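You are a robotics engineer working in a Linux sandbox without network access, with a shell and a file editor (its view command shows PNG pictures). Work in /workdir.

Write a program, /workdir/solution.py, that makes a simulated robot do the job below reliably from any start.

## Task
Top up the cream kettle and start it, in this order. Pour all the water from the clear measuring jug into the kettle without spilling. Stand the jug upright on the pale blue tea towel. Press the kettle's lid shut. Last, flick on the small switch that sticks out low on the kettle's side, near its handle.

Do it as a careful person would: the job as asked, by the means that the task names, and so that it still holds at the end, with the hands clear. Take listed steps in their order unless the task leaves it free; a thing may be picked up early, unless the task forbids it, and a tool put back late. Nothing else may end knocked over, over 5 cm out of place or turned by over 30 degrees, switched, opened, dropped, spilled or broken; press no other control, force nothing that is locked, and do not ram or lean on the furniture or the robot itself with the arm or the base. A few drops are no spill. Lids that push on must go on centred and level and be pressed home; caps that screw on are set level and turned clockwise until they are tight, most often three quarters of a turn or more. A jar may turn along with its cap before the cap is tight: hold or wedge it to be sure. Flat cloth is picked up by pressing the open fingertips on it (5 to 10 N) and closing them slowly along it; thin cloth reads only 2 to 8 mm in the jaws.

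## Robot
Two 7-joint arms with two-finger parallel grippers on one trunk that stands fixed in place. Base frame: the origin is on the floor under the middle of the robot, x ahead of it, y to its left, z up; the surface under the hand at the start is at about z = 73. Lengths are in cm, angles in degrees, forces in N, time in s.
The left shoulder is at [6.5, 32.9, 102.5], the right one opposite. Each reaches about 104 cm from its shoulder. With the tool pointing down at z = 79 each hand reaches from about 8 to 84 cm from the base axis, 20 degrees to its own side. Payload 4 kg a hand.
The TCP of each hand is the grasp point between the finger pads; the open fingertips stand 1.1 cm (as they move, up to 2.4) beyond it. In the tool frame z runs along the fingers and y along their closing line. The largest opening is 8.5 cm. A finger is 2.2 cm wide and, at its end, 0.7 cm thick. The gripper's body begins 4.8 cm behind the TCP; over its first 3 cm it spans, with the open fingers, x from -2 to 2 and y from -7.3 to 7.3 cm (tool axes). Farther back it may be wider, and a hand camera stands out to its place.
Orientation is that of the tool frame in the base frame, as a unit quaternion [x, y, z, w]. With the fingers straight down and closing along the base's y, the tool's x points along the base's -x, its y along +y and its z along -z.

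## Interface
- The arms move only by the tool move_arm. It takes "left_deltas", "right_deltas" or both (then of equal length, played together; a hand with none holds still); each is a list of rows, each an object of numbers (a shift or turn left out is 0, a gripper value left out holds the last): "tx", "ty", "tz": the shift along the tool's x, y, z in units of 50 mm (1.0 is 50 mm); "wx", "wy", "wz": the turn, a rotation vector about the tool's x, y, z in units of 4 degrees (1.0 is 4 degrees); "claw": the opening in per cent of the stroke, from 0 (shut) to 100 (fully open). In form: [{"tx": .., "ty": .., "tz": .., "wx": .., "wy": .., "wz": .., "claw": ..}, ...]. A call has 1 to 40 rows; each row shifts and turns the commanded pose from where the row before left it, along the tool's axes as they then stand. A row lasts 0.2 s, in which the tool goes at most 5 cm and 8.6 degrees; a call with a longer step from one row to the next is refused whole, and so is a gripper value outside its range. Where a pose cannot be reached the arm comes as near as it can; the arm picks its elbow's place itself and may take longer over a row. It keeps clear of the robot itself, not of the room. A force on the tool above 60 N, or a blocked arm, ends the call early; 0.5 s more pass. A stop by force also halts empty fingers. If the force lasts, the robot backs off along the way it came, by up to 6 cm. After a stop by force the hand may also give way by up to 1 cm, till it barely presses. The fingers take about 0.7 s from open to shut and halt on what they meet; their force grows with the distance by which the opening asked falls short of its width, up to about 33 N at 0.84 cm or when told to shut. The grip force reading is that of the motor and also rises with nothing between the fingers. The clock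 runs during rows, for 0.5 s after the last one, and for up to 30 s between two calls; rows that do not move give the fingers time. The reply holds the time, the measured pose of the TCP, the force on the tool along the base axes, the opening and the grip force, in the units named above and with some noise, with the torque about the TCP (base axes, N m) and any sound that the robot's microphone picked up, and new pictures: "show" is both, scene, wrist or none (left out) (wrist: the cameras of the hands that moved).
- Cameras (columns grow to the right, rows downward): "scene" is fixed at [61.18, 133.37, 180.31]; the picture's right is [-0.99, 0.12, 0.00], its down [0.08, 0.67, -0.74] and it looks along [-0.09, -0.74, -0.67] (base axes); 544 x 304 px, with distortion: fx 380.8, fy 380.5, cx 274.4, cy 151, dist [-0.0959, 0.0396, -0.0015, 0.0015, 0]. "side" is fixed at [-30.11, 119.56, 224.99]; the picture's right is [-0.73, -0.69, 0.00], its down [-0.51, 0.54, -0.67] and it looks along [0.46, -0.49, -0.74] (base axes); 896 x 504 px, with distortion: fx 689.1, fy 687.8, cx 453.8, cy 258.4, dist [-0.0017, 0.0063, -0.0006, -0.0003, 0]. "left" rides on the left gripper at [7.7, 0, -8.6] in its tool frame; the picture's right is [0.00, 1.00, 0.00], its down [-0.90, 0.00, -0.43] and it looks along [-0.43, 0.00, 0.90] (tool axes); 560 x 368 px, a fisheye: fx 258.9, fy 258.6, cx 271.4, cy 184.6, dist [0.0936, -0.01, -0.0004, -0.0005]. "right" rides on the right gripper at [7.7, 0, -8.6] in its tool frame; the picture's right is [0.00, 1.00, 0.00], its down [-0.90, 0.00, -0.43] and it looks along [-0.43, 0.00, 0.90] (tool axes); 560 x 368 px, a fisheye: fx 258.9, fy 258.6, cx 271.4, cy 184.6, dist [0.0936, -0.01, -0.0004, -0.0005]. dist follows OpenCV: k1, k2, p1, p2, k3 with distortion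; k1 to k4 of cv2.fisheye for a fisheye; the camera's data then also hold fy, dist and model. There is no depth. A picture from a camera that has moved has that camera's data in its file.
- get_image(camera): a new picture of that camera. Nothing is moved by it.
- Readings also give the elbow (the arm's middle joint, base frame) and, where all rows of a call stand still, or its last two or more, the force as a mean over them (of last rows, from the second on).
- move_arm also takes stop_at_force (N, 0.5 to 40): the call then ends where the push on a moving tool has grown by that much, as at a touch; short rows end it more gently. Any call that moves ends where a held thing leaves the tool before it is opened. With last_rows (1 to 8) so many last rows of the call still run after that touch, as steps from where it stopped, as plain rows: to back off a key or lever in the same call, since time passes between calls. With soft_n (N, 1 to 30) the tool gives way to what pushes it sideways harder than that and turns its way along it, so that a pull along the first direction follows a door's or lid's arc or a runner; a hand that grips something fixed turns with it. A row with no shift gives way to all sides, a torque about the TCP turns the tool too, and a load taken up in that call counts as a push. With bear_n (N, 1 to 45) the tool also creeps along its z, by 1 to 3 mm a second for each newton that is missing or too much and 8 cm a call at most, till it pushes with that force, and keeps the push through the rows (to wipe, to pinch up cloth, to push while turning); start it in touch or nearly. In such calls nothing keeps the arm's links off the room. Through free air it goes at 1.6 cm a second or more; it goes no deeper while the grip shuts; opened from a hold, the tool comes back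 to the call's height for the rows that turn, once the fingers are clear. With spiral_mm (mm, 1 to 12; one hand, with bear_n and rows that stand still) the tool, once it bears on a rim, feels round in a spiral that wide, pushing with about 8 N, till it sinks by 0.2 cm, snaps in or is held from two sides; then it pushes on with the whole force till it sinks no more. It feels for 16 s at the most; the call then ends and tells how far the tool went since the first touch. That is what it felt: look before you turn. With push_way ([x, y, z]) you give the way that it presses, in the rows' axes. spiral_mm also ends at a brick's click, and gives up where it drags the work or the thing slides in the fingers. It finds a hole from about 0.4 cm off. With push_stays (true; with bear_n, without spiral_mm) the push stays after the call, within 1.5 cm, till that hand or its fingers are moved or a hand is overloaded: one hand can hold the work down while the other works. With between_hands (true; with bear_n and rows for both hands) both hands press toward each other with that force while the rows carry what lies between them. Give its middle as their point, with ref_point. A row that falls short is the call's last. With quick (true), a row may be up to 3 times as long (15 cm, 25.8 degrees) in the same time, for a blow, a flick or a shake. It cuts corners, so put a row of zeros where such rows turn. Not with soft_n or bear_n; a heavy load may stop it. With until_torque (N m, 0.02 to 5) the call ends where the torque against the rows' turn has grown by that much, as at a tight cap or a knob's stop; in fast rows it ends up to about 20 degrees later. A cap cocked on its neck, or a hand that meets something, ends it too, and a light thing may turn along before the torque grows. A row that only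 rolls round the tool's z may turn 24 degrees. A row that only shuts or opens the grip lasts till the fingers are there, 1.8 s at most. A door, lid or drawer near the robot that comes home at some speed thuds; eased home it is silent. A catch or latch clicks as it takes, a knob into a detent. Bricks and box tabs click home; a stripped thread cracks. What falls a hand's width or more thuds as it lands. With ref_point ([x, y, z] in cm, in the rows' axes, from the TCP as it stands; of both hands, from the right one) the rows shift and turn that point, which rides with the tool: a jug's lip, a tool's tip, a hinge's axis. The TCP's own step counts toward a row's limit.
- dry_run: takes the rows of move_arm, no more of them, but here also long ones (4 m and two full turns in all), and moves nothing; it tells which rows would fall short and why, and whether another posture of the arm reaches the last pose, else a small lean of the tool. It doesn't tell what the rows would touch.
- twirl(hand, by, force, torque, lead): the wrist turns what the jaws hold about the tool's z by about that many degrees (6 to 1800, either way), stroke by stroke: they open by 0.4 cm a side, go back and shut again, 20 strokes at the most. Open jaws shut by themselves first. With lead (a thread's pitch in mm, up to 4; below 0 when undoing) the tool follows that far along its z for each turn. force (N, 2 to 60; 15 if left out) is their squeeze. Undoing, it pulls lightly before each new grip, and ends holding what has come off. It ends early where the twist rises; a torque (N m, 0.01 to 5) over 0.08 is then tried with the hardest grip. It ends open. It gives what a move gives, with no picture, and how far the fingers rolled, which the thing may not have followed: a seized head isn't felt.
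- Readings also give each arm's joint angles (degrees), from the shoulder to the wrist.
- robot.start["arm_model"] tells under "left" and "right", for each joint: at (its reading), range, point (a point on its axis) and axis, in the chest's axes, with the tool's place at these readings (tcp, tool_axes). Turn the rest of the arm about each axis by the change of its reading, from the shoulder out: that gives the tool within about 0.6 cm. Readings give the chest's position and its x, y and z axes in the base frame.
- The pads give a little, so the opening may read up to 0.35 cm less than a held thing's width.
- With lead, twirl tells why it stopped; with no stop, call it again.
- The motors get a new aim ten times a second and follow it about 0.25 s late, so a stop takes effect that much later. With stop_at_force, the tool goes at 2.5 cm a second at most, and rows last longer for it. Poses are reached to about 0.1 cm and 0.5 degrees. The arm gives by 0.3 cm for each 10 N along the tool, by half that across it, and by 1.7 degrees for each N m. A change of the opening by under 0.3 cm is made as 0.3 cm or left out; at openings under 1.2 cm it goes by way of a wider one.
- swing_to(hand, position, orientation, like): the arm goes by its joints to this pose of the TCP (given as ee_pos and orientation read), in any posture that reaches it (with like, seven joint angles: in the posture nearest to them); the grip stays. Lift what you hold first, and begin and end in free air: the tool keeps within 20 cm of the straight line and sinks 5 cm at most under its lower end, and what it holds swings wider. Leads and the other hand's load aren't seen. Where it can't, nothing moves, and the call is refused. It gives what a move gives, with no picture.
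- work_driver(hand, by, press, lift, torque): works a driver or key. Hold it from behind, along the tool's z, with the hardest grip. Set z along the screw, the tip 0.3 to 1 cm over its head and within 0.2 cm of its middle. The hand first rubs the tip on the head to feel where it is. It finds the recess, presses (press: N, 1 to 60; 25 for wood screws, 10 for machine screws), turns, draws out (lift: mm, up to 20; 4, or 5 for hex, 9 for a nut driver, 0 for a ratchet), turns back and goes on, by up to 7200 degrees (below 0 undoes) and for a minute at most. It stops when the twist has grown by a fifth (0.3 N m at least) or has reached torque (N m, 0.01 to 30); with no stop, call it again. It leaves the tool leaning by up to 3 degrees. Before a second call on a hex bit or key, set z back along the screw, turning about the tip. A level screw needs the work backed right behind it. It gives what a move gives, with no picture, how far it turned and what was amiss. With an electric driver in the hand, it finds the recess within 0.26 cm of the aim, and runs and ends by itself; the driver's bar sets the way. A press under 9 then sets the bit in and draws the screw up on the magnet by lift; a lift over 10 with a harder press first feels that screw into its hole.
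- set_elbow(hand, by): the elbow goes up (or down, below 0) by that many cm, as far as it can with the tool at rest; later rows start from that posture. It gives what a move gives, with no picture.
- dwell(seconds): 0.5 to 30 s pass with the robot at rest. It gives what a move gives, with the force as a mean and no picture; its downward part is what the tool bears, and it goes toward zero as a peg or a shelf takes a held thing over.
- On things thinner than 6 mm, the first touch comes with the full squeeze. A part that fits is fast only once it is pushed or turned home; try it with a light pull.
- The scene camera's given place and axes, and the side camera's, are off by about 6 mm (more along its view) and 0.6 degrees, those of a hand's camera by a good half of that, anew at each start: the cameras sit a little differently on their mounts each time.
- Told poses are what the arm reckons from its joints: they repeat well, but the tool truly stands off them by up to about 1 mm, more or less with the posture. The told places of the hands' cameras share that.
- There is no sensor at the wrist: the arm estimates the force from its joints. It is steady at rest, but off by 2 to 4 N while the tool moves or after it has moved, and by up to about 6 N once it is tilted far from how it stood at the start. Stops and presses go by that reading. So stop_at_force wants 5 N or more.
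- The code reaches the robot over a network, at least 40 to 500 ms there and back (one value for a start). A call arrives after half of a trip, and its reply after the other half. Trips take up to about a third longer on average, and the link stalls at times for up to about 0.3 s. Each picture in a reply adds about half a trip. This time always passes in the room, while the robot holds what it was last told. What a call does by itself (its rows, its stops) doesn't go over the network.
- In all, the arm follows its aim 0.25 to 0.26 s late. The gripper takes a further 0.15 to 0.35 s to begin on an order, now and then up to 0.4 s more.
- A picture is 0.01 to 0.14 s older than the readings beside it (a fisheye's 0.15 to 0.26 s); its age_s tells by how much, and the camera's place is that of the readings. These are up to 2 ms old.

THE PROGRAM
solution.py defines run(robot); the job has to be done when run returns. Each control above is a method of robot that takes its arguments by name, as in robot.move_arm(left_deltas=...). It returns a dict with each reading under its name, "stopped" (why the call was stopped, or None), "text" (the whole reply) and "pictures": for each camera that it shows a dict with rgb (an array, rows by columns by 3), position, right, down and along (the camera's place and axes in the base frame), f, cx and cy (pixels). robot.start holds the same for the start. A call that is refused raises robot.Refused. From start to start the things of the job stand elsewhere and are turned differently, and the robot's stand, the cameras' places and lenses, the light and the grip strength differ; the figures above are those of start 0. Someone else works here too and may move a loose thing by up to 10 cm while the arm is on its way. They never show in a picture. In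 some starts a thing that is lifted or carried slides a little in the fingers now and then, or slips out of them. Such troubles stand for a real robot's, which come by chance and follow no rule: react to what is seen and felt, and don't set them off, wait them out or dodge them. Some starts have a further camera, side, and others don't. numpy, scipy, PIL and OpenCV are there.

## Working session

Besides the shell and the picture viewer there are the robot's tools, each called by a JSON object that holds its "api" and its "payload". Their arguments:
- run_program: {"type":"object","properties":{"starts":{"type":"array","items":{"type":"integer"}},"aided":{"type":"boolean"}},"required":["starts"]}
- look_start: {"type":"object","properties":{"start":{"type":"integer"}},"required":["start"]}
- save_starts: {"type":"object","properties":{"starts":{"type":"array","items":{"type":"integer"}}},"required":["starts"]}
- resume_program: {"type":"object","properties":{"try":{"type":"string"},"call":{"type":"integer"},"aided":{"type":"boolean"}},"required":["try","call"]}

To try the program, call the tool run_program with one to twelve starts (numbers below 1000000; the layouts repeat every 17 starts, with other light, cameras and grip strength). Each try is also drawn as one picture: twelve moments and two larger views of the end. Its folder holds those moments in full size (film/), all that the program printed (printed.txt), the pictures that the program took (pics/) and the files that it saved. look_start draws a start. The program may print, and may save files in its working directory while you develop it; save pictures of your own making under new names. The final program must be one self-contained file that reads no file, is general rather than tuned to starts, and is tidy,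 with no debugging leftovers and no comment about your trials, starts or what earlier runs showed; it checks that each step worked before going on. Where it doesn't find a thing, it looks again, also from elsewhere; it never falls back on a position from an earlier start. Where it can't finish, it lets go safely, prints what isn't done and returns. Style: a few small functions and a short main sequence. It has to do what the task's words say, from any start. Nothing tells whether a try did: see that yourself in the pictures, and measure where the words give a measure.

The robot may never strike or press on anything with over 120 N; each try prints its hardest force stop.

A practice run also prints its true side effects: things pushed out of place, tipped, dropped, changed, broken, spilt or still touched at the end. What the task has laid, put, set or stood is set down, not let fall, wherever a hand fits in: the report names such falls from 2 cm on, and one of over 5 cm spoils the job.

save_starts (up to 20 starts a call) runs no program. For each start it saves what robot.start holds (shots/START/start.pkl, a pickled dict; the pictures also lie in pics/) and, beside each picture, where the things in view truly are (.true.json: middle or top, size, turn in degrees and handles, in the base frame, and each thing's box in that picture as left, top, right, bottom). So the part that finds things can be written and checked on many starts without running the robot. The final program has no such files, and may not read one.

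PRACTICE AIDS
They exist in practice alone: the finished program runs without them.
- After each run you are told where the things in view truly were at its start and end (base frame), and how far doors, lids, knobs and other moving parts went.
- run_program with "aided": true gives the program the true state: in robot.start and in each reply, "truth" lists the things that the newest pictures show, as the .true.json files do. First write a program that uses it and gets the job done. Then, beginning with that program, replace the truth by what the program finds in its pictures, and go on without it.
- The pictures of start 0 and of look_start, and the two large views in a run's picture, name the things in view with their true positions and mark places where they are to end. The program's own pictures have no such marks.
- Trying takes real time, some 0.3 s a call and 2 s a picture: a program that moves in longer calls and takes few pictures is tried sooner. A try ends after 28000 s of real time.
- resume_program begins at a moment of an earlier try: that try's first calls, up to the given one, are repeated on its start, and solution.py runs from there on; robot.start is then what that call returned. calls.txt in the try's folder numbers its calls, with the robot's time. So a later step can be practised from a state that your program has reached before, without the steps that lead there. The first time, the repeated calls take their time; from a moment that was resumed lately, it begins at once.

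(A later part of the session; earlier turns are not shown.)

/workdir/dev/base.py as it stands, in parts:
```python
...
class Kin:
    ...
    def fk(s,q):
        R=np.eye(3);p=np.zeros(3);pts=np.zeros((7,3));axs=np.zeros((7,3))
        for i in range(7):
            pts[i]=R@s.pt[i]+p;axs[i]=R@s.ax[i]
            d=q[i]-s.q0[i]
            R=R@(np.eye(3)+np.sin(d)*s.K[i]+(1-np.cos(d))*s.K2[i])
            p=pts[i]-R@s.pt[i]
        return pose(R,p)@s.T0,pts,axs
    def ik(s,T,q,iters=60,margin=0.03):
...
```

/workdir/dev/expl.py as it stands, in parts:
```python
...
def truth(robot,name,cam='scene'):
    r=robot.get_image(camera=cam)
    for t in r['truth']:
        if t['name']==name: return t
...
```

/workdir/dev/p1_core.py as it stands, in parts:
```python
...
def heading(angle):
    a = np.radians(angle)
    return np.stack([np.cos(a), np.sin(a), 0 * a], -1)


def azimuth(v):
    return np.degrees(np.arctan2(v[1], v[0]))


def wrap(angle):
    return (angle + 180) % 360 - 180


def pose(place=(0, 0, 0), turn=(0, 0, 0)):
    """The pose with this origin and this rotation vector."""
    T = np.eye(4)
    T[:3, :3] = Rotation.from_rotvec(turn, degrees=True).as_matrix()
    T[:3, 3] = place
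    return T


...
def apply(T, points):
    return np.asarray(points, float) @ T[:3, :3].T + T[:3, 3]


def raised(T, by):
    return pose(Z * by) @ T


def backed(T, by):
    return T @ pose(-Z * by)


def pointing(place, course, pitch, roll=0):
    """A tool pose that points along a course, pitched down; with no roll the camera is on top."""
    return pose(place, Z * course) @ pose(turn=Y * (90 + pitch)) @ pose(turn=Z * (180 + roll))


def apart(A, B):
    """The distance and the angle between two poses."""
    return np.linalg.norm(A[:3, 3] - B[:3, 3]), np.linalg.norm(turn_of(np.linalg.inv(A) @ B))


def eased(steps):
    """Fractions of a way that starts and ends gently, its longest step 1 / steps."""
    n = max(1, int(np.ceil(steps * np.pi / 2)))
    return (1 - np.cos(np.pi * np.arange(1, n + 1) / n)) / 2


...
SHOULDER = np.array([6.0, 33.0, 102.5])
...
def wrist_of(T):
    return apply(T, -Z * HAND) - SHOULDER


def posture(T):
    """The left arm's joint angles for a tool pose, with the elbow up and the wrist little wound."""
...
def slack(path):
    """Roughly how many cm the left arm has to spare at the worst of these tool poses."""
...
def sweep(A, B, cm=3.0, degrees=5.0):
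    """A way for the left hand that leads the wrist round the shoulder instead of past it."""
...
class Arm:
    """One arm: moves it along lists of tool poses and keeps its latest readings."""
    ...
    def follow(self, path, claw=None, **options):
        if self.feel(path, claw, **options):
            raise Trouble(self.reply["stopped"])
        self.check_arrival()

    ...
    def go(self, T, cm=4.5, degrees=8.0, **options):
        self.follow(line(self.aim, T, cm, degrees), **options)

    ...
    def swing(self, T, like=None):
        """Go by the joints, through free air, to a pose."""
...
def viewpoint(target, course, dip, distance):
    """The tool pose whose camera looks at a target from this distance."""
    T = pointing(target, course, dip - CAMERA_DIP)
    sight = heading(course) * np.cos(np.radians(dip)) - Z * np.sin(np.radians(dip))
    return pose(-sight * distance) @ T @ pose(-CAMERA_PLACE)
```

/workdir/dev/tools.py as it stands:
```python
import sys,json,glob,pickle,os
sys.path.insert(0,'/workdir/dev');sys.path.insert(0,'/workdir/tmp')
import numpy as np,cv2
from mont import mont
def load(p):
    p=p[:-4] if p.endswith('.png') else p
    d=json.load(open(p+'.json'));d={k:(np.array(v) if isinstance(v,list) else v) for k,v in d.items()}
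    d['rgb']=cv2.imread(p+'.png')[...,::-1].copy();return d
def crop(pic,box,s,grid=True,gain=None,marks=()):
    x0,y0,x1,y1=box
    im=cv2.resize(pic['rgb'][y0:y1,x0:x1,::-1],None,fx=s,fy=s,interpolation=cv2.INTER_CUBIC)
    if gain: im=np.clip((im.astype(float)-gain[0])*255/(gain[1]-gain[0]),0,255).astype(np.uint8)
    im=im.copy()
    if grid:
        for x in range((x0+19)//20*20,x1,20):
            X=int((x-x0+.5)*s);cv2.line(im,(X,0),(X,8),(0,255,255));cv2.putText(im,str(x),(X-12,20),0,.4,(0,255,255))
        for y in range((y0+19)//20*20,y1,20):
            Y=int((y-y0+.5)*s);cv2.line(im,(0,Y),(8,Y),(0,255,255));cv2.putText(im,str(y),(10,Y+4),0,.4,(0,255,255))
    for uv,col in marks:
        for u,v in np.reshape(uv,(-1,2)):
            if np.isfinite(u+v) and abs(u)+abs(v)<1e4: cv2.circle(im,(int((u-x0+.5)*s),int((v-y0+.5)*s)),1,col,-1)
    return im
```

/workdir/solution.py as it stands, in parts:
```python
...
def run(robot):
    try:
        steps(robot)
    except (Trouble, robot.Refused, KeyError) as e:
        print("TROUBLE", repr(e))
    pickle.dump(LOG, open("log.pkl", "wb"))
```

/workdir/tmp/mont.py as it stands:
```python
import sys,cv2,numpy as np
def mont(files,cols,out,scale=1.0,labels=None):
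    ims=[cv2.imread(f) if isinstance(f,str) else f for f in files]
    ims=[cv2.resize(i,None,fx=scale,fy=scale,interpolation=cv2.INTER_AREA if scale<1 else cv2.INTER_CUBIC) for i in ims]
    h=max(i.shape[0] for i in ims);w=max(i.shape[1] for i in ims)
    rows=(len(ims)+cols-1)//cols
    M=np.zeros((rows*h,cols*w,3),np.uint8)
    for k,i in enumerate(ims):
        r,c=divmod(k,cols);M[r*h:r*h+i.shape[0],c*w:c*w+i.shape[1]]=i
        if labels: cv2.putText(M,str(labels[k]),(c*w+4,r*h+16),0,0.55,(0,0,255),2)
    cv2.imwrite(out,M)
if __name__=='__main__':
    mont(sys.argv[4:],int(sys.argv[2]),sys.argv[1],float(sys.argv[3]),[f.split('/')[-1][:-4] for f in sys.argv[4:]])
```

View /workdir/start0/pics/000_side.png

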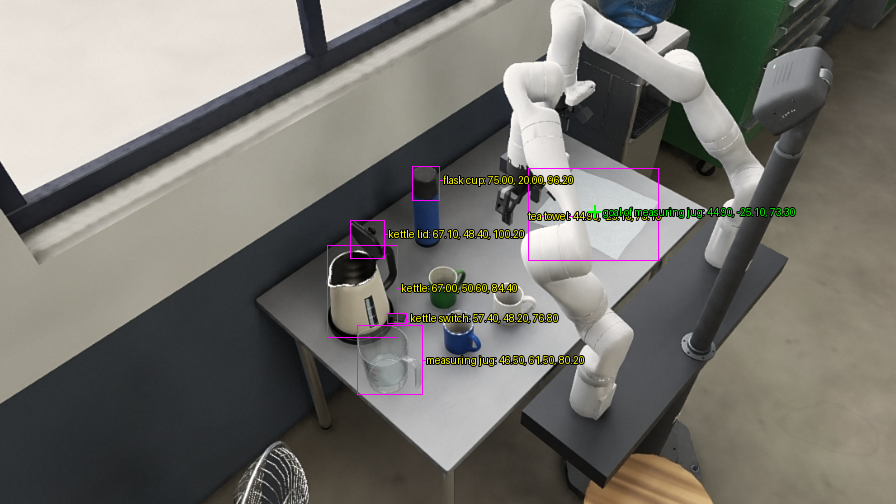

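View /workdir/start0/pics/000_scene.png

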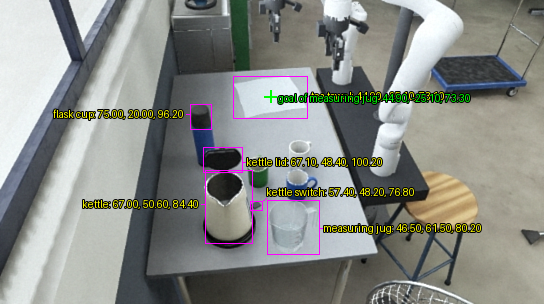

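```bash
cd /workdir && cat runs/007_start0/printed.txt && cat runs/007_start2/printed.txt && python3 - <<'E'
import json,glob
for s in range(17):
    th={}
    for f in sorted(glob.glob(f'shots/{s}/pics/*.true.json')):
        d=json.load(open(f))
        d=d if isinstance(d,list) else d.get('things',d)
        for t in d: th.setdefault(t['name'],t)
    j=th['measuring jug'];k=th['kettle']
    print(s,j['centre'],j['yaw'],k['centre'],[ (n,t['centre'][:2]) for n,t in th.items() if 'mug' in n])
E
```

```text
towel: t  q [-61, 11, -33, 69, 6, 101, 176] gap 8.51 F [-1.0, -0.8, 0.3]
kettle1: t  q [-33, 16, 2, 85, -30, 53, 54] gap 8.51 F [1.4, -2.1, -2.3]
kettle2: t  q [15, 6, 1, 112, 69, 49, -100] gap 8.51 F [0.7, -0.2, -0.9]
jug1: t  q [-28, 10, 9, 86, -2, 64, 2] gap 8.51 F [-0.1, -3.1, -2.7]
turn 0
hover: t  q [14, 20, 3, 96, 39, 88, -125] gap 8.51 F [-0.9, -0.6, -1.2]
off [0. 0.]
ready: t  q [16, 52, 10, 115, 60, 64, -167] gap 3.46 F [-1.5, 1.0, 0.6]
in: t  q [12, 56, 13, 118, 66, 58, -170] gap 3.46 F [-0.8, -0.7, 0.2]
shut: t  q [12, 56, 13, 117, 66, 58, -169] gap 0.96 F [-1.8, -0.1, -1.8] inhand handle [ 9.5 -0.1  8. ] centre [ 1.5 -0.   7.3] tilt 0
[0.33, 0.4, -0.37]
lifted: t  q [12, 51, 13, 118, 65, 60, -166] gap 0.99 F [-1.4, 0.0, -5.4] inhand handle [ 9.4 -0.   8. ] centre [ 1.4 -0.   7.2] tilt 0
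high: t  q [14, 14, 14, 98, 59, 91, -116] gap 0.99 F [-1.1, 1.1, -4.4] inhand handle [ 9.5 -0.1  8. ] centre [ 1.5 -0.1  7.2] tilt 0
look: t  q [20, -33, 24, 132, 65, 23, -61] gap 0.99 F [1.0, -0.3, -5.1] inhand handle [ 9.4 -0.1  8. ] centre [ 1.4 -0.   7.2] tilt 0
pour0: t  q [86, -55, 83, 86, 62, 33, -10] gap 0.99 F [-0.1, -1.0, -5.9] inhand handle [ 9.5 -0.   7.9] centre [ 1.5 -0.   7.2] tilt 0
pour35: t  q [90, -50, 98, 107, 130, 29, -52] gap 0.99 F [0.4, -0.4, -6.1] inhand handle [ 9.5 -0.1  8. ] centre [ 1.5 -0.1  7.2] tilt 35
pour70: t  q [103, -48, 104, 119, 152, 58, -49] gap 0.96 F [0.0, -1.3, -5.5] inhand handle [ 9.5 -0.   8. ] centre [ 1.5 -0.   7.3] tilt 70
pour105: t  q [126, -44, 120, 126, 161, 85, -34] gap 0.96 F [0.9, 0.3, -1.7] inhand handle [ 9.4 -0.1  8. ] centre [ 1.4 -0.1  7.3] tilt 105
poured: t  q [86, -53, 86, 86, 58, 31, -8] gap 0.96 F [1.2, 0.7, -3.3] inhand handle [ 9.4 -0.1  8. ] centre [ 1.4 -0.1  7.3] tilt 0
towel2: t  q [-61, 11, -33, 69, 6, 101, 176] gap 8.51 F [-1.0, -0.8, 0.3]
over_towel: t  q [175, -30, 112, 94, 67, 15, -46] gap 0.96 F [0.4, -2.5, -1.1] inhand handle [ 9.5 -0.   8. ] centre [ 1.4 -0.1  7.2] tilt 0
TROUBLE Trouble('the left hand missed its pose by 15.5 cm and 0 degrees')
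towel: t  q [-61, 11, -33, 70, 6, 101, 175] gap 8.52 F [-0.4, 1.8, -0.8]
kettle1: t  q [-28, 29, 1, 66, -27, 56, 47] gap 8.52 F [-1.3, -1.3, 1.9]
kettle2: t  q [60, 31, 77, 100, 7, 22, -46] gap 8.52 F [-2.9, -0.6, 1.6]
jug1: t  q [2, 19, 48, 80, -19, 67, 16] gap 8.52 F [-1.6, -1.4, -0.5]
turn 50
pinch_hi: t  q [-31, 54, 1, 21, -1, 106, -2] gap 8.52 F [0.0, -0.2, -0.3]
pinch_lo: t  q [-31, 53, 1, 48, -1, 80, -1] gap 5.92 F [0.0, 0.4, 0.7]
pinch gap 2.19
hover: t  q [-75, 21, -2, 94, -49, 67, 102] gap 5.97 F [-0.5, -0.2, 1.2]
off [0.2 1. ]
ready: t  q [-79, 56, -13, 103, -84, 54, 153] gap 3.37 F [-3.2, -1.6, 3.0]
in: t  q [-74, 59, -14, 101, -89, 50, 155] gap 3.37 F [-3.9, -1.3, 1.0]
shut: t  q [-74, 59, -15, 102, -90, 50, 156] gap 0.95 F [-2.3, -0.8, 0.2] inhand handle [ 9.4 -0.   8. ] centre [1.3 0.  7.2] tilt 0
[0.07, 0.1, 0.0]
lifted: t  q [-74, 55, -15, 103, -89, 50, 152] gap 1.0 F [-0.9, -1.0, -3.7] inhand handle [ 9.5 -0.   7.9] centre [ 1.4 -0.   7.2] tilt 1
high: t  q [-71, 23, -10, 84, -66, 66, 95] gap 1.0 F [-2.2, -2.4, -4.3] inhand handle [9.4 0.2 6.9] centre [ 1.3 -0.1  6.1] tilt 5
look: t  q [-55, -12, -24, 122, -78, 17, 78] gap 1.0 F [-1.5, -1.7, -2.6] inhand handle [9.4 0.2 7. ] centre [ 1.3 -0.1  6.1] tilt 7
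pour0: t  q [-47, 33, -10, 69, -55, 32, 67] gap 1.0 F [-1.6, -1.1, -2.8] inhand handle [9.3 0.1 6.9] centre [ 1.3 -0.2  6.1] tilt 7
pour35: t  q [-62, 42, -49, 88, -45, -15, 108] gap 0.95 F [-2.8, -1.4, -2.9] inhand handle [9.4 0.1 7. ] centre [ 1.4 -0.2  6.3] tilt 36
pour70: t  q [-49, 40, -44, 99, -30, -44, 117] gap 0.95 F [-3.9, -0.4, -2.2] inhand handle [ 9.4 -0.1  6.9] centre [ 1.4 -0.4  6.2] tilt 70
pour105: t  q [-30, 42, -33, 104, -25, -70, 137] gap 0.95 F [-2.7, -1.8, 0.2] inhand handle [ 9.6 -0.1  6.8] centre [ 1.5 -0.3  6.1] tilt 105
poured: t  q [-45, 33, -6, 68, -57, 34, 68] gap 1.0 F [-2.1, -2.3, -1.5] inhand handle [ 9.3 -0.2  6.6] centre [ 1.2 -0.3  5.9] tilt 12
towel2: t  q [-61, 11, -33, 70, 6, 101, 175] gap 8.52 F [-0.4, 1.8, -0.8]
over_towel: t  q [32, 25, -9, 80, -39, 14, 43] gap 1.0 F [-0.7, -1.5, -0.5] inhand handle [ 9.2 -0.1  6.5] centre [ 1.2 -0.3  5.6] tilt 18
low: t  q [8, 69, -51, 99, -10, -37, 55] gap 1.0 F [-0.9, -1.8, -0.2] inhand handle [ 9.3 -0.2  6.5] centre [ 1.2 -0.3  5.6] tilt 18
towel3: t  q [-61, 11, -33, 70, 6, 101, 175] gap 8.52 F [-0.4, 1.8, -0.8]
touch True 1.7677839771999402
down: t  q [8, 71, -51, 98, -8, -37, 54] gap 1.0 F [-1.2, -0.8, 0.0] inhand handle [ 9.3 -0.4  6.4] centre [1.3 0.6 5.9] tilt 12
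released: t  q [3, 66, -52, 108, -8, -41, 52] gap 3.43 F [-1.4, -3.3, -1.3]
placed: t  q [38, 16, 3, 97, -27, 25, 35] gap 3.43 F [-0.6, -0.4, -0.3]
towel4: t  q [-61, 11, -33, 70, 6, 101, 175] gap 8.52 F [-0.4, 1.8, -0.8]
{'name': 'measuring jug', 'centre': [71.2, -22.3, 77.9], 'size': [17.3, 12.0, 14.5], 'yaw': -23.0, 'tilt': 86, 'foot_top_z': [68.1, 87.7], 'handles': [[77.5, -25.8, 74.2]]}
kettle3: t  q [-15, 20, 2, 79, -1, 40, 1] gap 3.43 F [-0.6, -0.5, 1.6]
['heard: click']
lid touch True 0.34153903091734605
kettle4: t  q [-16, 20, 1, 80, -1, 40, 1] gap 0.0 F [-1.2, 0.0, -0.5]
switch_far: t  q [-10, 26, -2, 84, 8, 55, 154] gap 0.0 F [-1.4, 0.6, -0.7]
switch_near: t  q [-11, 39, 0, 86, 9, 40, 154] gap 0.0 F [-2.2, 0.4, -0.9]
switch False ['heard: click']
switch_on: t  q [-11, 38, -1, 87, 10, 39, 154] gap 0.0 F [-1.2, 0.8, -1.3]
0 [46.5, 61.5, 80.2] -166.0 [67.0, 50.6, 84.4] []
1 [46.8, 54.9, 80.2] -171.0 [72.0, 50.6, 84.4] [('mug', [37.0, 30.0])]
2 [54.4, 61.9, 80.2] 33.0 [77.0, 50.6, 84.4] [('mug', [47.0, 16.4])]
3 [43.9, 66.7, 80.2] -167.0 [72.0, 55.6, 84.4] [('mug', [40.6, 35.0])]
4 [48.7, 65.7, 80.2] 65.0 [72.0, 55.6, 84.4] [('mug', [45.0, 43.1])]
5 [38.9, 54.9, 80.2] -136.0 [72.0, 50.6, 84.4] [('mug', [41.1, 30.0])]
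6 [54.5, 62.4, 80.2] 118.0 [77.0, 50.6, 84.4] [('mug', [37.7, 13.0])]
7 [34.0, 51.1, 80.2] 4.0 [72.0, 50.6, 84.4] [('mug', [42.0, 3.1])]
8 [35.9, 61.8, 80.2] 156.0 [72.0, 50.6, 84.4] [('mug', [45.0, 41.5])]
9 [33.7, 56.4, 80.2] -163.0 [72.0, 50.6, 84.4] [('mug', [45.0, 36.3])]
10 [45.3, 59.4, 80.2] 109.0 [67.0, 55.7, 84.4] [('mug', [40.0, 43.4])]
11 [46.0, 54.3, 80.2] 109.0 [72.0, 50.6, 84.4] [('mug', [42.0, 16.5])]
12 [41.1, 49.0, 80.2] -174.0 [72.0, 50.6, 84.4] [('mug', [37.1, 30.0])]
13 [30.4, 40.7, 80.2] 111.0 [67.0, 50.6, 84.4] [('mug', [37.0, 4.1])]
14 [45.5, 50.8, 80.2] -133.0 [67.0, 50.6, 84.4] []
15 [51.7, 51.3, 80.2] 98.0 [72.0, 55.6, 84.4] [('mug', [45.1, 18.0])]
16 [30.0, 58.7, 80.2] 96.0 [67.0, 50.6, 84.4] [('mug', [37.0, 5.2])]
```

```bash
cd /workdir && cat > dev/fake.py <<'E'
"""Kinematics-only stand-in for the robot (development only)."""
import sys,pickle,json,glob
sys.path.insert(0,'/workdir/dev')
import numpy as np
from scipy.spatial.transform import Rotation as Rot
from base import Kin
def truth_of(s):
    th={}
    for f in sorted(glob.glob(f'/workdir/shots/{s}/pics/*.true.json')):
        d=json.load(open(f)); d=d if isinstance(d,list) else d.get('things',d)
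        for t in d: th.setdefault(t['name'],t)
    return th
class Fake:
    class Refused(Exception): pass
    W=np.ones(7)
    def __init__(s,n,truth=None):
        s.start=pickle.load(open(f'/workdir/shots/{n}/start.pkl','rb'))
        s.truth=truth or truth_of(n); s.start['truth']=list(s.truth.values())
        s.kin={h:Kin(s.start,h) for h in('left','right')}
        s.q={h:np.radians(s.start[h+'_joint angles']) for h in s.kin}
        s.aim={h:s.kin[h].fk(s.q[h])[0] for h in s.kin}
        s.gap={h:8.5 for h in s.kin}; s.trace=[]
    def reply(s):
        r=dict(stopped=None,text='',truth=list(s.truth.values()),pictures={'left':{},'right':{}})
        for h in s.kin:
            T,pts,_=s.kin[h].fk(s.q[h])
            r[h+'_ee_pos']=T[:3,3].tolist();r[h+'_orientation']=Rot.from_matrix(T[:3,:3]).as_quat().tolist()
            r[h+'_joint angles']=np.degrees(s.q[h]).tolist();r[h+'_finger_gap']=s.gap[h];r[h+'_ft_force']=[0,0,0];r[h+'_torque']=[0,0,0];r[h+'_elbow']=pts[3].tolist()
        return r
    def move_arm(s,left_deltas=None,right_deltas=None,**kw):
        for h,rows in(('left',left_deltas),('right',right_deltas)):
            for row in rows or []:
                t=np.array([row.get(k,0) for k in('tx','ty','tz')])*5;w=np.radians([row.get(k,0)*4 for k in('wx','wy','wz')])
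                assert np.linalg.norm(t)<=5.001 and np.degrees(np.linalg.norm(w))<=8.6,(t,w)
                S=np.eye(4);S[:3,:3]=Rot.from_rotvec(w).as_matrix();S[:3,3]=t
                s.aim[h]=s.aim[h]@S
                q,ok=s.kin[h].ik(s.aim[h],s.q[h],margin=0.0)
                if h=='left': s.trace.append((np.degrees(q),np.degrees(abs(q-s.q[h]).max()),ok,s.aim[h].copy()))
                s.q[h]=q
        return s.reply()
    def swing_to(s,hand,position,orientation,like):
        T=np.eye(4);T[:3,:3]=Rot.from_quat(orientation).as_matrix();T[:3,3]=position
        q,ok=s.kin[hand].ik(T,np.radians(like))
        if not ok: raise s.Refused('swing')
        s.q[hand]=q;s.aim[hand]=T
        return s.reply()
    def get_image(s,camera): return s.reply()
E
cat > tmp/t1.py <<'E'
import sys;sys.path.insert(0,'/workdir/dev');sys.path.insert(0,'/workdir')
import os;os.chdir('/workdir/tmp')
from fake import *
import solution as S
f=Fake(0);S.run(f)
E
python3 tmp/t1.py; sed -n 1,60p runs/007_start2/calls.txt | cut -c1-200
```

```text
towel: t  q [-63, 11, -35, 70, 7, 101, 175] gap 8.5 F [0, 0, 0]
kettle1: t  q [-34, 16, 0, 86, -30, 52, 53] gap 8.5 F [0, 0, 0]
kettle2: t  q [14, 6, 0, 112, 70, 50, -101] gap 8.5 F [0, 0, 0]
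jug1: t  q [-18, 10, 21, 86, -5, 64, 5] gap 8.5 F [0, 0, 0]
turn 0
hover: t  q [12, 20, 0, 96, 40, 89, -126] gap 8.5 F [0, 0, 0]
off [0. 0.]
ready: t  q [15, 52, 9, 115, 60, 65, -167] gap 8.5 F [0, 0, 0]
in: t  q [11, 55, 12, 118, 67, 59, -171] gap 8.5 F [0, 0, 0]
shut: t  q [11, 55, 12, 117, 66, 59, -170] gap 8.5 F [0, 0, 0]
[0, 0, 0]
lifted: t  q [11, 51, 12, 117, 66, 61, -166] gap 8.5 F [0, 0, 0]
high: t  q [12, 13, 12, 98, 60, 91, -117] gap 8.5 F [0, 0, 0]
look: t  q [20, -33, 24, 132, 63, 23, -59] gap 8.5 F [0, 0, 0]
pour0: t  q [86, -55, 84, 86, 61, 33, -9] gap 8.5 F [0, 0, 0]
pour35: t  q [90, -49, 100, 107, 131, 27, -54] gap 8.5 F [0, 0, 0]
pour70: t  q [103, -46, 106, 119, 153, 57, -51] gap 8.5 F [0, 0, 0]
pour105: t  q [127, -43, 122, 126, 160, 85, -36] gap 8.5 F [0, 0, 0]
poured: t  q [108, -24, 151, 85, 122, -33, -100] gap 8.5 F [0, 0, 0]
towel2: t  q [-63, 11, -35, 70, 7, 101, 175] gap 8.5 F [0, 0, 0]
TROUBLE Trouble('the left hand missed its pose by 1.9 cm and 3 degrees')
1 5.2 s move_arm
2 5.5 s get_image
3 12.1 s swing_to
4 13.1 s move_arm
5 13.3 s get_image
6 16.8 s move_arm
7 17.1 s get_image
8 19.7 s move_arm
9 20.0 s get_image
10 23.5 s swing_to
11 25.1 s move_arm
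12 25.3 s get_image
13 27.2 s move_arm
14 27.5 s get_image
15 29.2 s move_arm
16 31.8 s move_arm
17 34.9 s move_arm
18 37.5 s move_arm
19 39.1 s move_arm
20 40.5 s move_arm
21 42.1 s move_arm
22 49.9 s swing_to
23 51.1 s move_arm
24 51.4 s get_image
25 54.1 s move_arm
26 54.4 s get_image
27 56.0 s move_arm
28 56.3 s get_image
29 59.4 s move_arm
30 59.7 s get_image
31 61.6 s move_arm
32 61.9 s get_image
33 66.4 s move_arm
34 66.7 s get_image
35 71.0 s move_arm
36 71.3 s get_image
37 75.8 s move_arm
38 76.0 s get_image
39 81.3 s move_arm
40 81.6 s get_image
41 89.5 s move_arm
42 89.8 s get_image
43 98.8 s move_arm
44 99.1 s get_image
45 108.0 s move_arm
46 109.2 s move_arm
47 109.5 s get_image
48 109.9 s get_image
49 118.6 s move_arm
50 119.0 s get_image
51 122.3 s move_arm
52 122.6 s get_image
53 123.0 s get_image
54 125.8 s move_arm
55 126.0 s get_image
56 128.9 s move_arm
57 130.5 s move_arm
58 130.8 s get_image
59 133.9 s move_arm
60 134.2 s get_image
```

View /workdir/runs/007_start2/film.png

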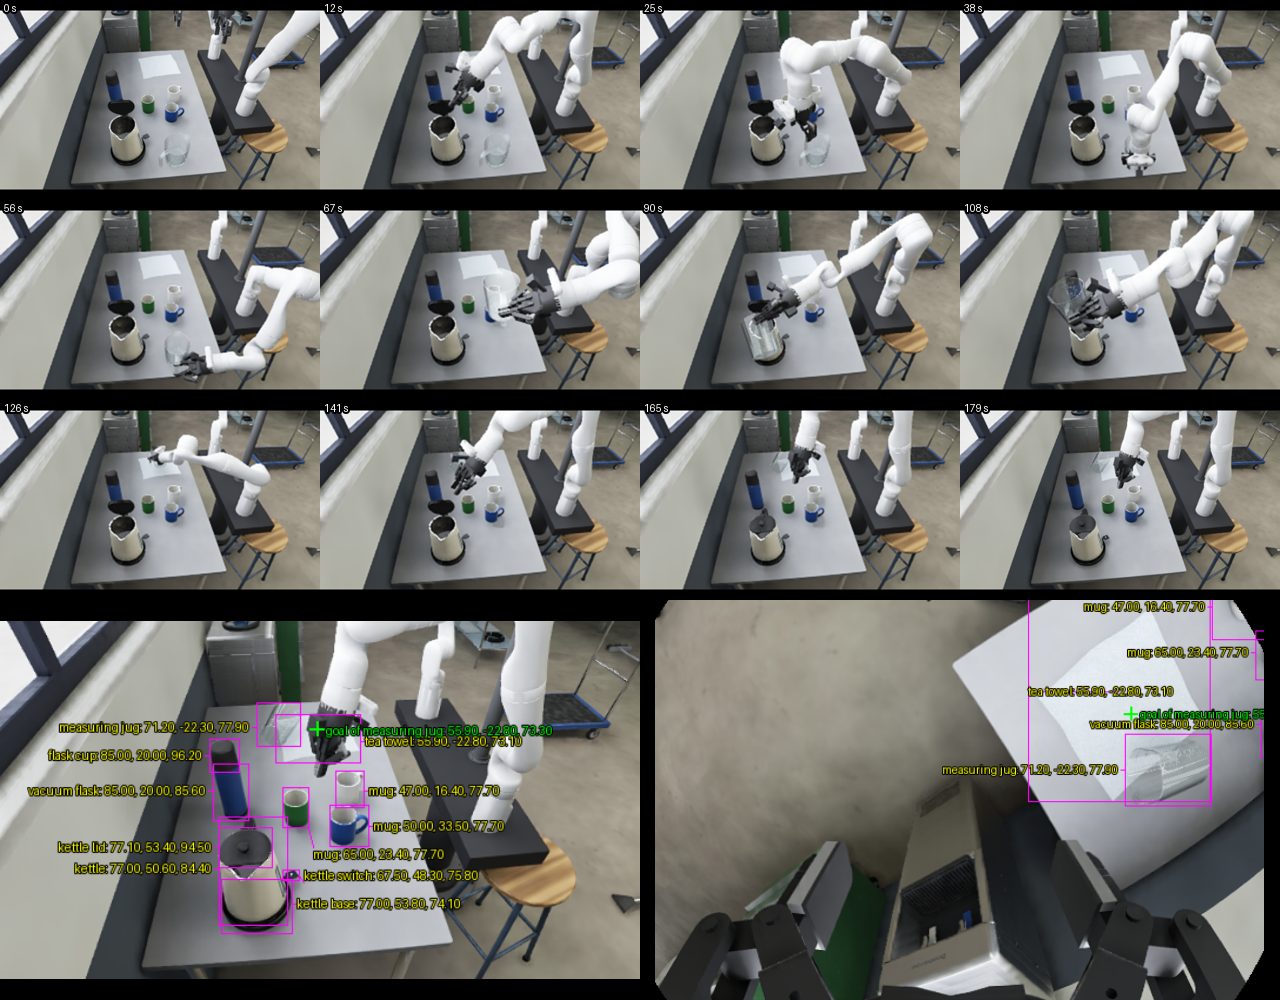

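```bash
cd /workdir && cat > tmp/t2.py <<'E'
import sys;sys.path.insert(0,'/workdir/dev')
from tools import *
L=pickle.load(open('runs/007_start2/log.pkl','rb'))
sel=[l for l in L if l['tag'] in('shut','high','look','pour0','poured','over_towel','low','towel3','down','released','placed','towel4')]
for l in sel: print(l['tag'],l['truth'].get('measuring jug'))
mont([l['pic']['rgb'][...,::-1].copy() for l in sel],3,'tmp/m.png',1.0,[l['tag'] for l in sel])
E
python3 tmp/t2.py
```

```text
shut {'name': 'measuring jug', 'centre': [53.2, 62.2, 80.2], 'size': [17.3, 12.0, 14.5], 'yaw': 82.0, 'tilt': 0, 'foot_top_z': [73.0, 87.5], 'handles': [[54.4, 70.2, 81.0]]}
high {'name': 'measuring jug', 'centre': [53.4, 62.3, 115.6], 'size': [17.3, 12.0, 14.5], 'yaw': 85.0, 'tilt': 5, 'foot_top_z': [107.7, 123.6], 'handles': [[54.2, 70.3, 116.5]]}
look {'name': 'measuring jug', 'centre': [55.6, 41.6, 115.6], 'size': [17.3, 12.0, 14.5], 'yaw': 109.0, 'tilt': 7, 'foot_top_z': [107.6, 123.7], 'handles': [[53.1, 49.3, 116.5]]}
pour0 {'name': 'measuring jug', 'centre': [76.0, 63.7, 115.6], 'size': [17.3, 12.0, 14.5], 'yaw': 101.0, 'tilt': 7, 'foot_top_z': [107.5, 123.6], 'handles': [[74.6, 71.6, 116.4]]}
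poured {'name': 'measuring jug', 'centre': [76.2, 63.6, 115.3], 'size': [17.3, 12.0, 14.5], 'yaw': 100.0, 'tilt': 12, 'foot_top_z': [106.9, 123.7], 'handles': [[75.0, 71.6, 116.1]]}
over_towel {'name': 'measuring jug', 'centre': [56.0, -24.5, 115.3], 'size': [17.3, 12.0, 14.5], 'yaw': 43.0, 'tilt': 18, 'foot_top_z': [106.5, 124.2], 'handles': [[62.0, -19.2, 116.2]]}
low {'name': 'measuring jug', 'centre': [55.9, -24.4, 81.7], 'size': [17.3, 12.0, 14.5], 'yaw': 43.0, 'tilt': 18, 'foot_top_z': [72.9, 90.6], 'handles': [[62.0, -19.1, 82.6]]}
towel3 {'name': 'measuring jug', 'centre': [55.9, -24.4, 81.8], 'size': [17.3, 12.0, 14.5], 'yaw': 43.0, 'tilt': 18, 'foot_top_z': [72.9, 90.7], 'handles': [[62.0, -19.1, 82.6]]}
down {'name': 'measuring jug', 'centre': [55.5, -23.8, 81.1], 'size': [17.3, 12.0, 14.5], 'yaw': 35.0, 'tilt': 12, 'foot_top_z': [72.5, 89.6], 'handles': [[62.2, -19.4, 81.5]]}
released {'name': 'measuring jug', 'centre': [55.0, -21.6, 80.9], 'size': [17.3, 12.0, 14.5], 'yaw': 48.0, 'tilt': 6, 'foot_top_z': [72.7, 89.1], 'handles': [[60.2, -15.7, 82.4]]}
placed {'name': 'measuring jug', 'centre': [71.2, -22.3, 77.9], 'size': [17.3, 12.0, 14.5], 'yaw': -23.0, 'tilt': 86, 'foot_top_z': [68.1, 87.7], 'handles': [[77.5, -25.8, 74.2]]}
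towel4 {'name': 'measuring jug', 'centre': [71.2, -22.3, 77.9], 'size': [17.3, 12.0, 14.5], 'yaw': -23.0, 'tilt': 86, 'foot_top_z': [68.1, 87.7], 'handles': [[77.5, -25.8, 74.2]]}
```

View /workdir/tmp/m.png

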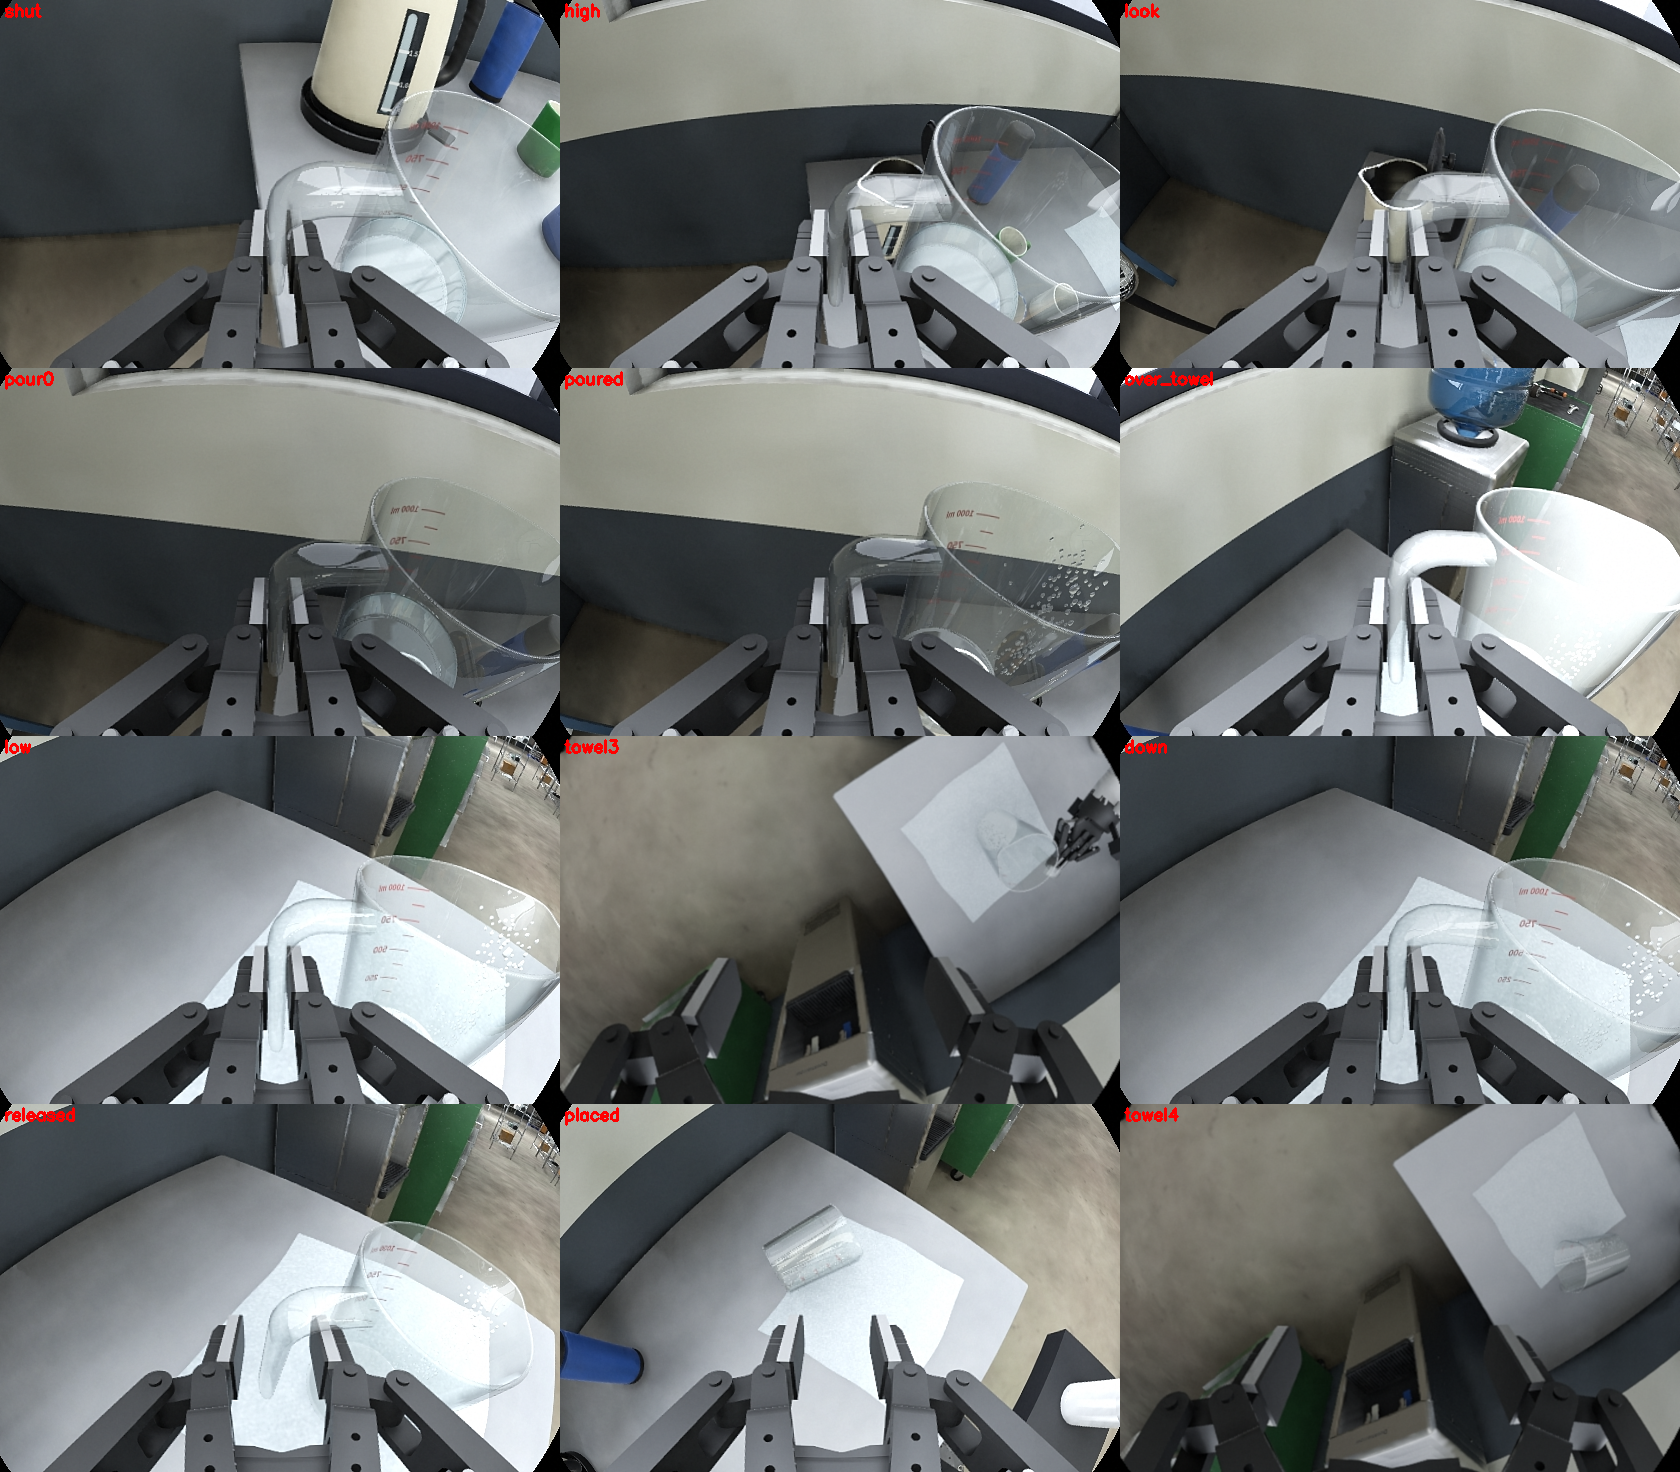

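```bash
cd /workdir && cat > tmp/plan1.py <<'E'
import sys;sys.path.insert(0,'/workdir/dev')
from fake import *
from p1_core import *
LIP = np.array([-7.1, 0, 14.5])
HOLD = pose([9.5, 0, 9.0], Y * 2.5) @ backed(pointing((0, 0, 0), -90, 25), 1.0)
OPEN_HOLD = pose(X * 0.5) @ HOLD
READY = backed(OPEN_HOLD, 5)
HOVER = viewpoint(np.array([9.5, 4, 14.5]), -90, 70, 33)
CARRY=36.5
def pouring(kettle, course, tilt):
    height = np.interp(tilt, [0, 20, 30, 40, 50, 60, 80], [CARRY + LIP[2] - 21.2, 19, 12.5, 8.5, 6, 4.5, 2.5])
    lip = apply(kettle, [-1.5, 0, 21.2 + height])
    return pose(lip, Z * (course + 180)) @ pose(turn=-Y * tilt) @ pose(-LIP)
def rel(T): return wrap(azimuth(T[:,2])-azimuth(wrist_of(T)))
def flip(q): return np.r_[q[:4],wrap(q[4]+180),-q[5],wrap(q[6]+180)]
def trial(jug,kettle,towel,branch,setrel,lookrel=-50,verbose=False):
    f=Fake(0);a=Arm(f,'left');out=[]
    def mark(t):
        if verbose: print(t,np.round(a.reply['left_joint angles']).astype(int),round(rel(a.aim)))
    q=posture(jug@HOVER)
    if (q[5]>0)!=branch: q=flip(q)
    try:
        a.swing(jug@HOVER,q);mark('hover')
        a.go(jug@READY);a.go(jug@HOLD);mark('hold')
        a.go(raised(a.aim,26));mark('up')
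        mouth=apply(kettle,Z*21.2);az=azimuth(mouth-SHOULDER)
        look=pose(apply(kettle,[0,0,CARRY])+21*heading(az+185),Z*(az+90+lookrel))@HOLD
        a.follow(sweep(a.aim,look));mark('look')
        course=azimuth(kettle[:,0])+8
        P=lambda ts:[pouring(kettle,course,t)@HOLD for t in ts]
        a.follow(sweep(a.aim,P([0])[0]));mark('p0')
        a.follow(P(35*eased(14)));mark('p35');a.follow(P(np.arange(36,106.)));mark('p105')
        a.follow(P(105-105*eased(26)));mark('back')
        goal=pose([*towel,73.3],Z*(azimuth(np.r_[towel,0]-SHOULDER)+90+setrel))
        a.follow(sweep(a.aim,raised(goal,CARRY)@HOLD,4,7));mark('over')
        a.go(goal@HOLD);mark('down');a.go(backed(a.aim,12));mark('back');a.go(goal@HOVER);mark('hover')
        ok=True
    except (Trouble,Fake.Refused) as e:
        ok=False
        if verbose: print(e)
    tr=f.trace
    if not tr: return False,0,0,0,0,0,0,0
    Q=np.array([t[0] for t in tr])
    return ok,max(t[1] for t in tr),Q[:,1].min(),abs(Q[:,2]).max(),abs(Q[:,4]).max(),abs(Q[:,5]).max(),abs(Q[:,6]).max(),sum(not t[2] for t in tr)
if __name__=='__main__':
    rng=np.random.default_rng(0);cases=[]
    while len(cases)<24:
        jug=pose([rng.uniform(28,58),rng.uniform(38,70),73],Z*rng.uniform(-180,180))
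        kettle=pose([rng.uniform(67,77),rng.uniform(53,59),73],Z*-90)
        if apart(jug,kettle)[0]<20: continue
        if not -110<rel(jug@HOLD)<-30 or slack([jug@HOVER,jug@READY,jug@HOLD,raised(jug@HOLD,26)])<2: continue
        cases.append((jug,kettle,np.array([rng.uniform(45,55),rng.uniform(-25,-20)])))
    np.set_printoptions(linewidth=200,suppress=True)
    for branch in (True,False):
        for setrel in(-25,25):
            R=np.array([trial(*c,branch,setrel) for c in cases],float)
            print(branch,setrel,'ok',R[:,0].mean(),'max',R.max(0).round(),'median',np.median(R,0).round(),'minq2',R[:,2].min().round())
    trial(*cases[0],True,-25,verbose=True);trial(*cases[0],False,-25,verbose=True)
E
time python3 tmp/plan1.py
```

```text
True -25 ok 1.0 max [  1.  36.  26. 112. 165. 110. 175.   0.] median [  1.  14.  15. 109. 163.  87. 175.   0.] minq2 1.0
True 25 ok 1.0 max [  1.  40.  25. 112. 165. 110. 175.   0.] median [  1.  35.  13. 109. 163.  83. 175.   0.] minq2 1.0
False -25 ok 1.0 max [  1.  32.  26.  93. 163.  94. 115.   0.] median [  1.  24.  15.  67. 146.  79. 110.   0.] minq2 1.0
False 25 ok 1.0 max [  1.  35.  24.  86. 163.  94. 175.   0.] median [  1.  31.   9.  76. 153.  79. 175.   0.] minq2 1.0
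hover [-84  12   0 106 -41  85 125] -112
hold [-81  56 -11 124 -74  56 173] -101
up [-83  17 -13 116 -62  78 129] -101
look [-69  21 -16  88 -62  76 101] -88
p0 [-55  28  -9  77 -64  39  79] -43
p35 [ -47   28   -6   99 -127   22  174] -21
p105 [  32   89  110  121 -164   58  175] 19
back [ -12   42   75   79 -105   77   83] -43
over [ 56  40  61  72 -99  76  85] -50
down [  51   69   46   91 -130   78  128] -50
back [  46   62   51  105 -121   91  134] -61
hover [ 59  39  72  88 -83  83  97] -56
hover [-84  12   0 106 138 -85 -55] -112
hold [-81  56 -12 123 106 -56  -7] -101
up [-82  17 -13 116 118 -78 -51] -101
look [-69  21 -16  88 118 -76 -79] -88
p0 [ -55   28   -9   77  116  -39 -101] -43
p35 [-50  28 -10  98  51 -20  -3] -21
p105 [ 13  35  39 121 -16 -61  89] 19
back [ -59   28  -14   77  120  -37 -102] -43
over [   8   35  -33   70  137  -38 -110] -50
down [ -7  84 -66  88 135   3 -56] -50
back [-22  75 -67 102 134  -1 -57] -61
hover [   3   27  -24   86  145  -45 -107] -56
real	0m15.281s
user	0m15.188s
sys	0m0.176s
```

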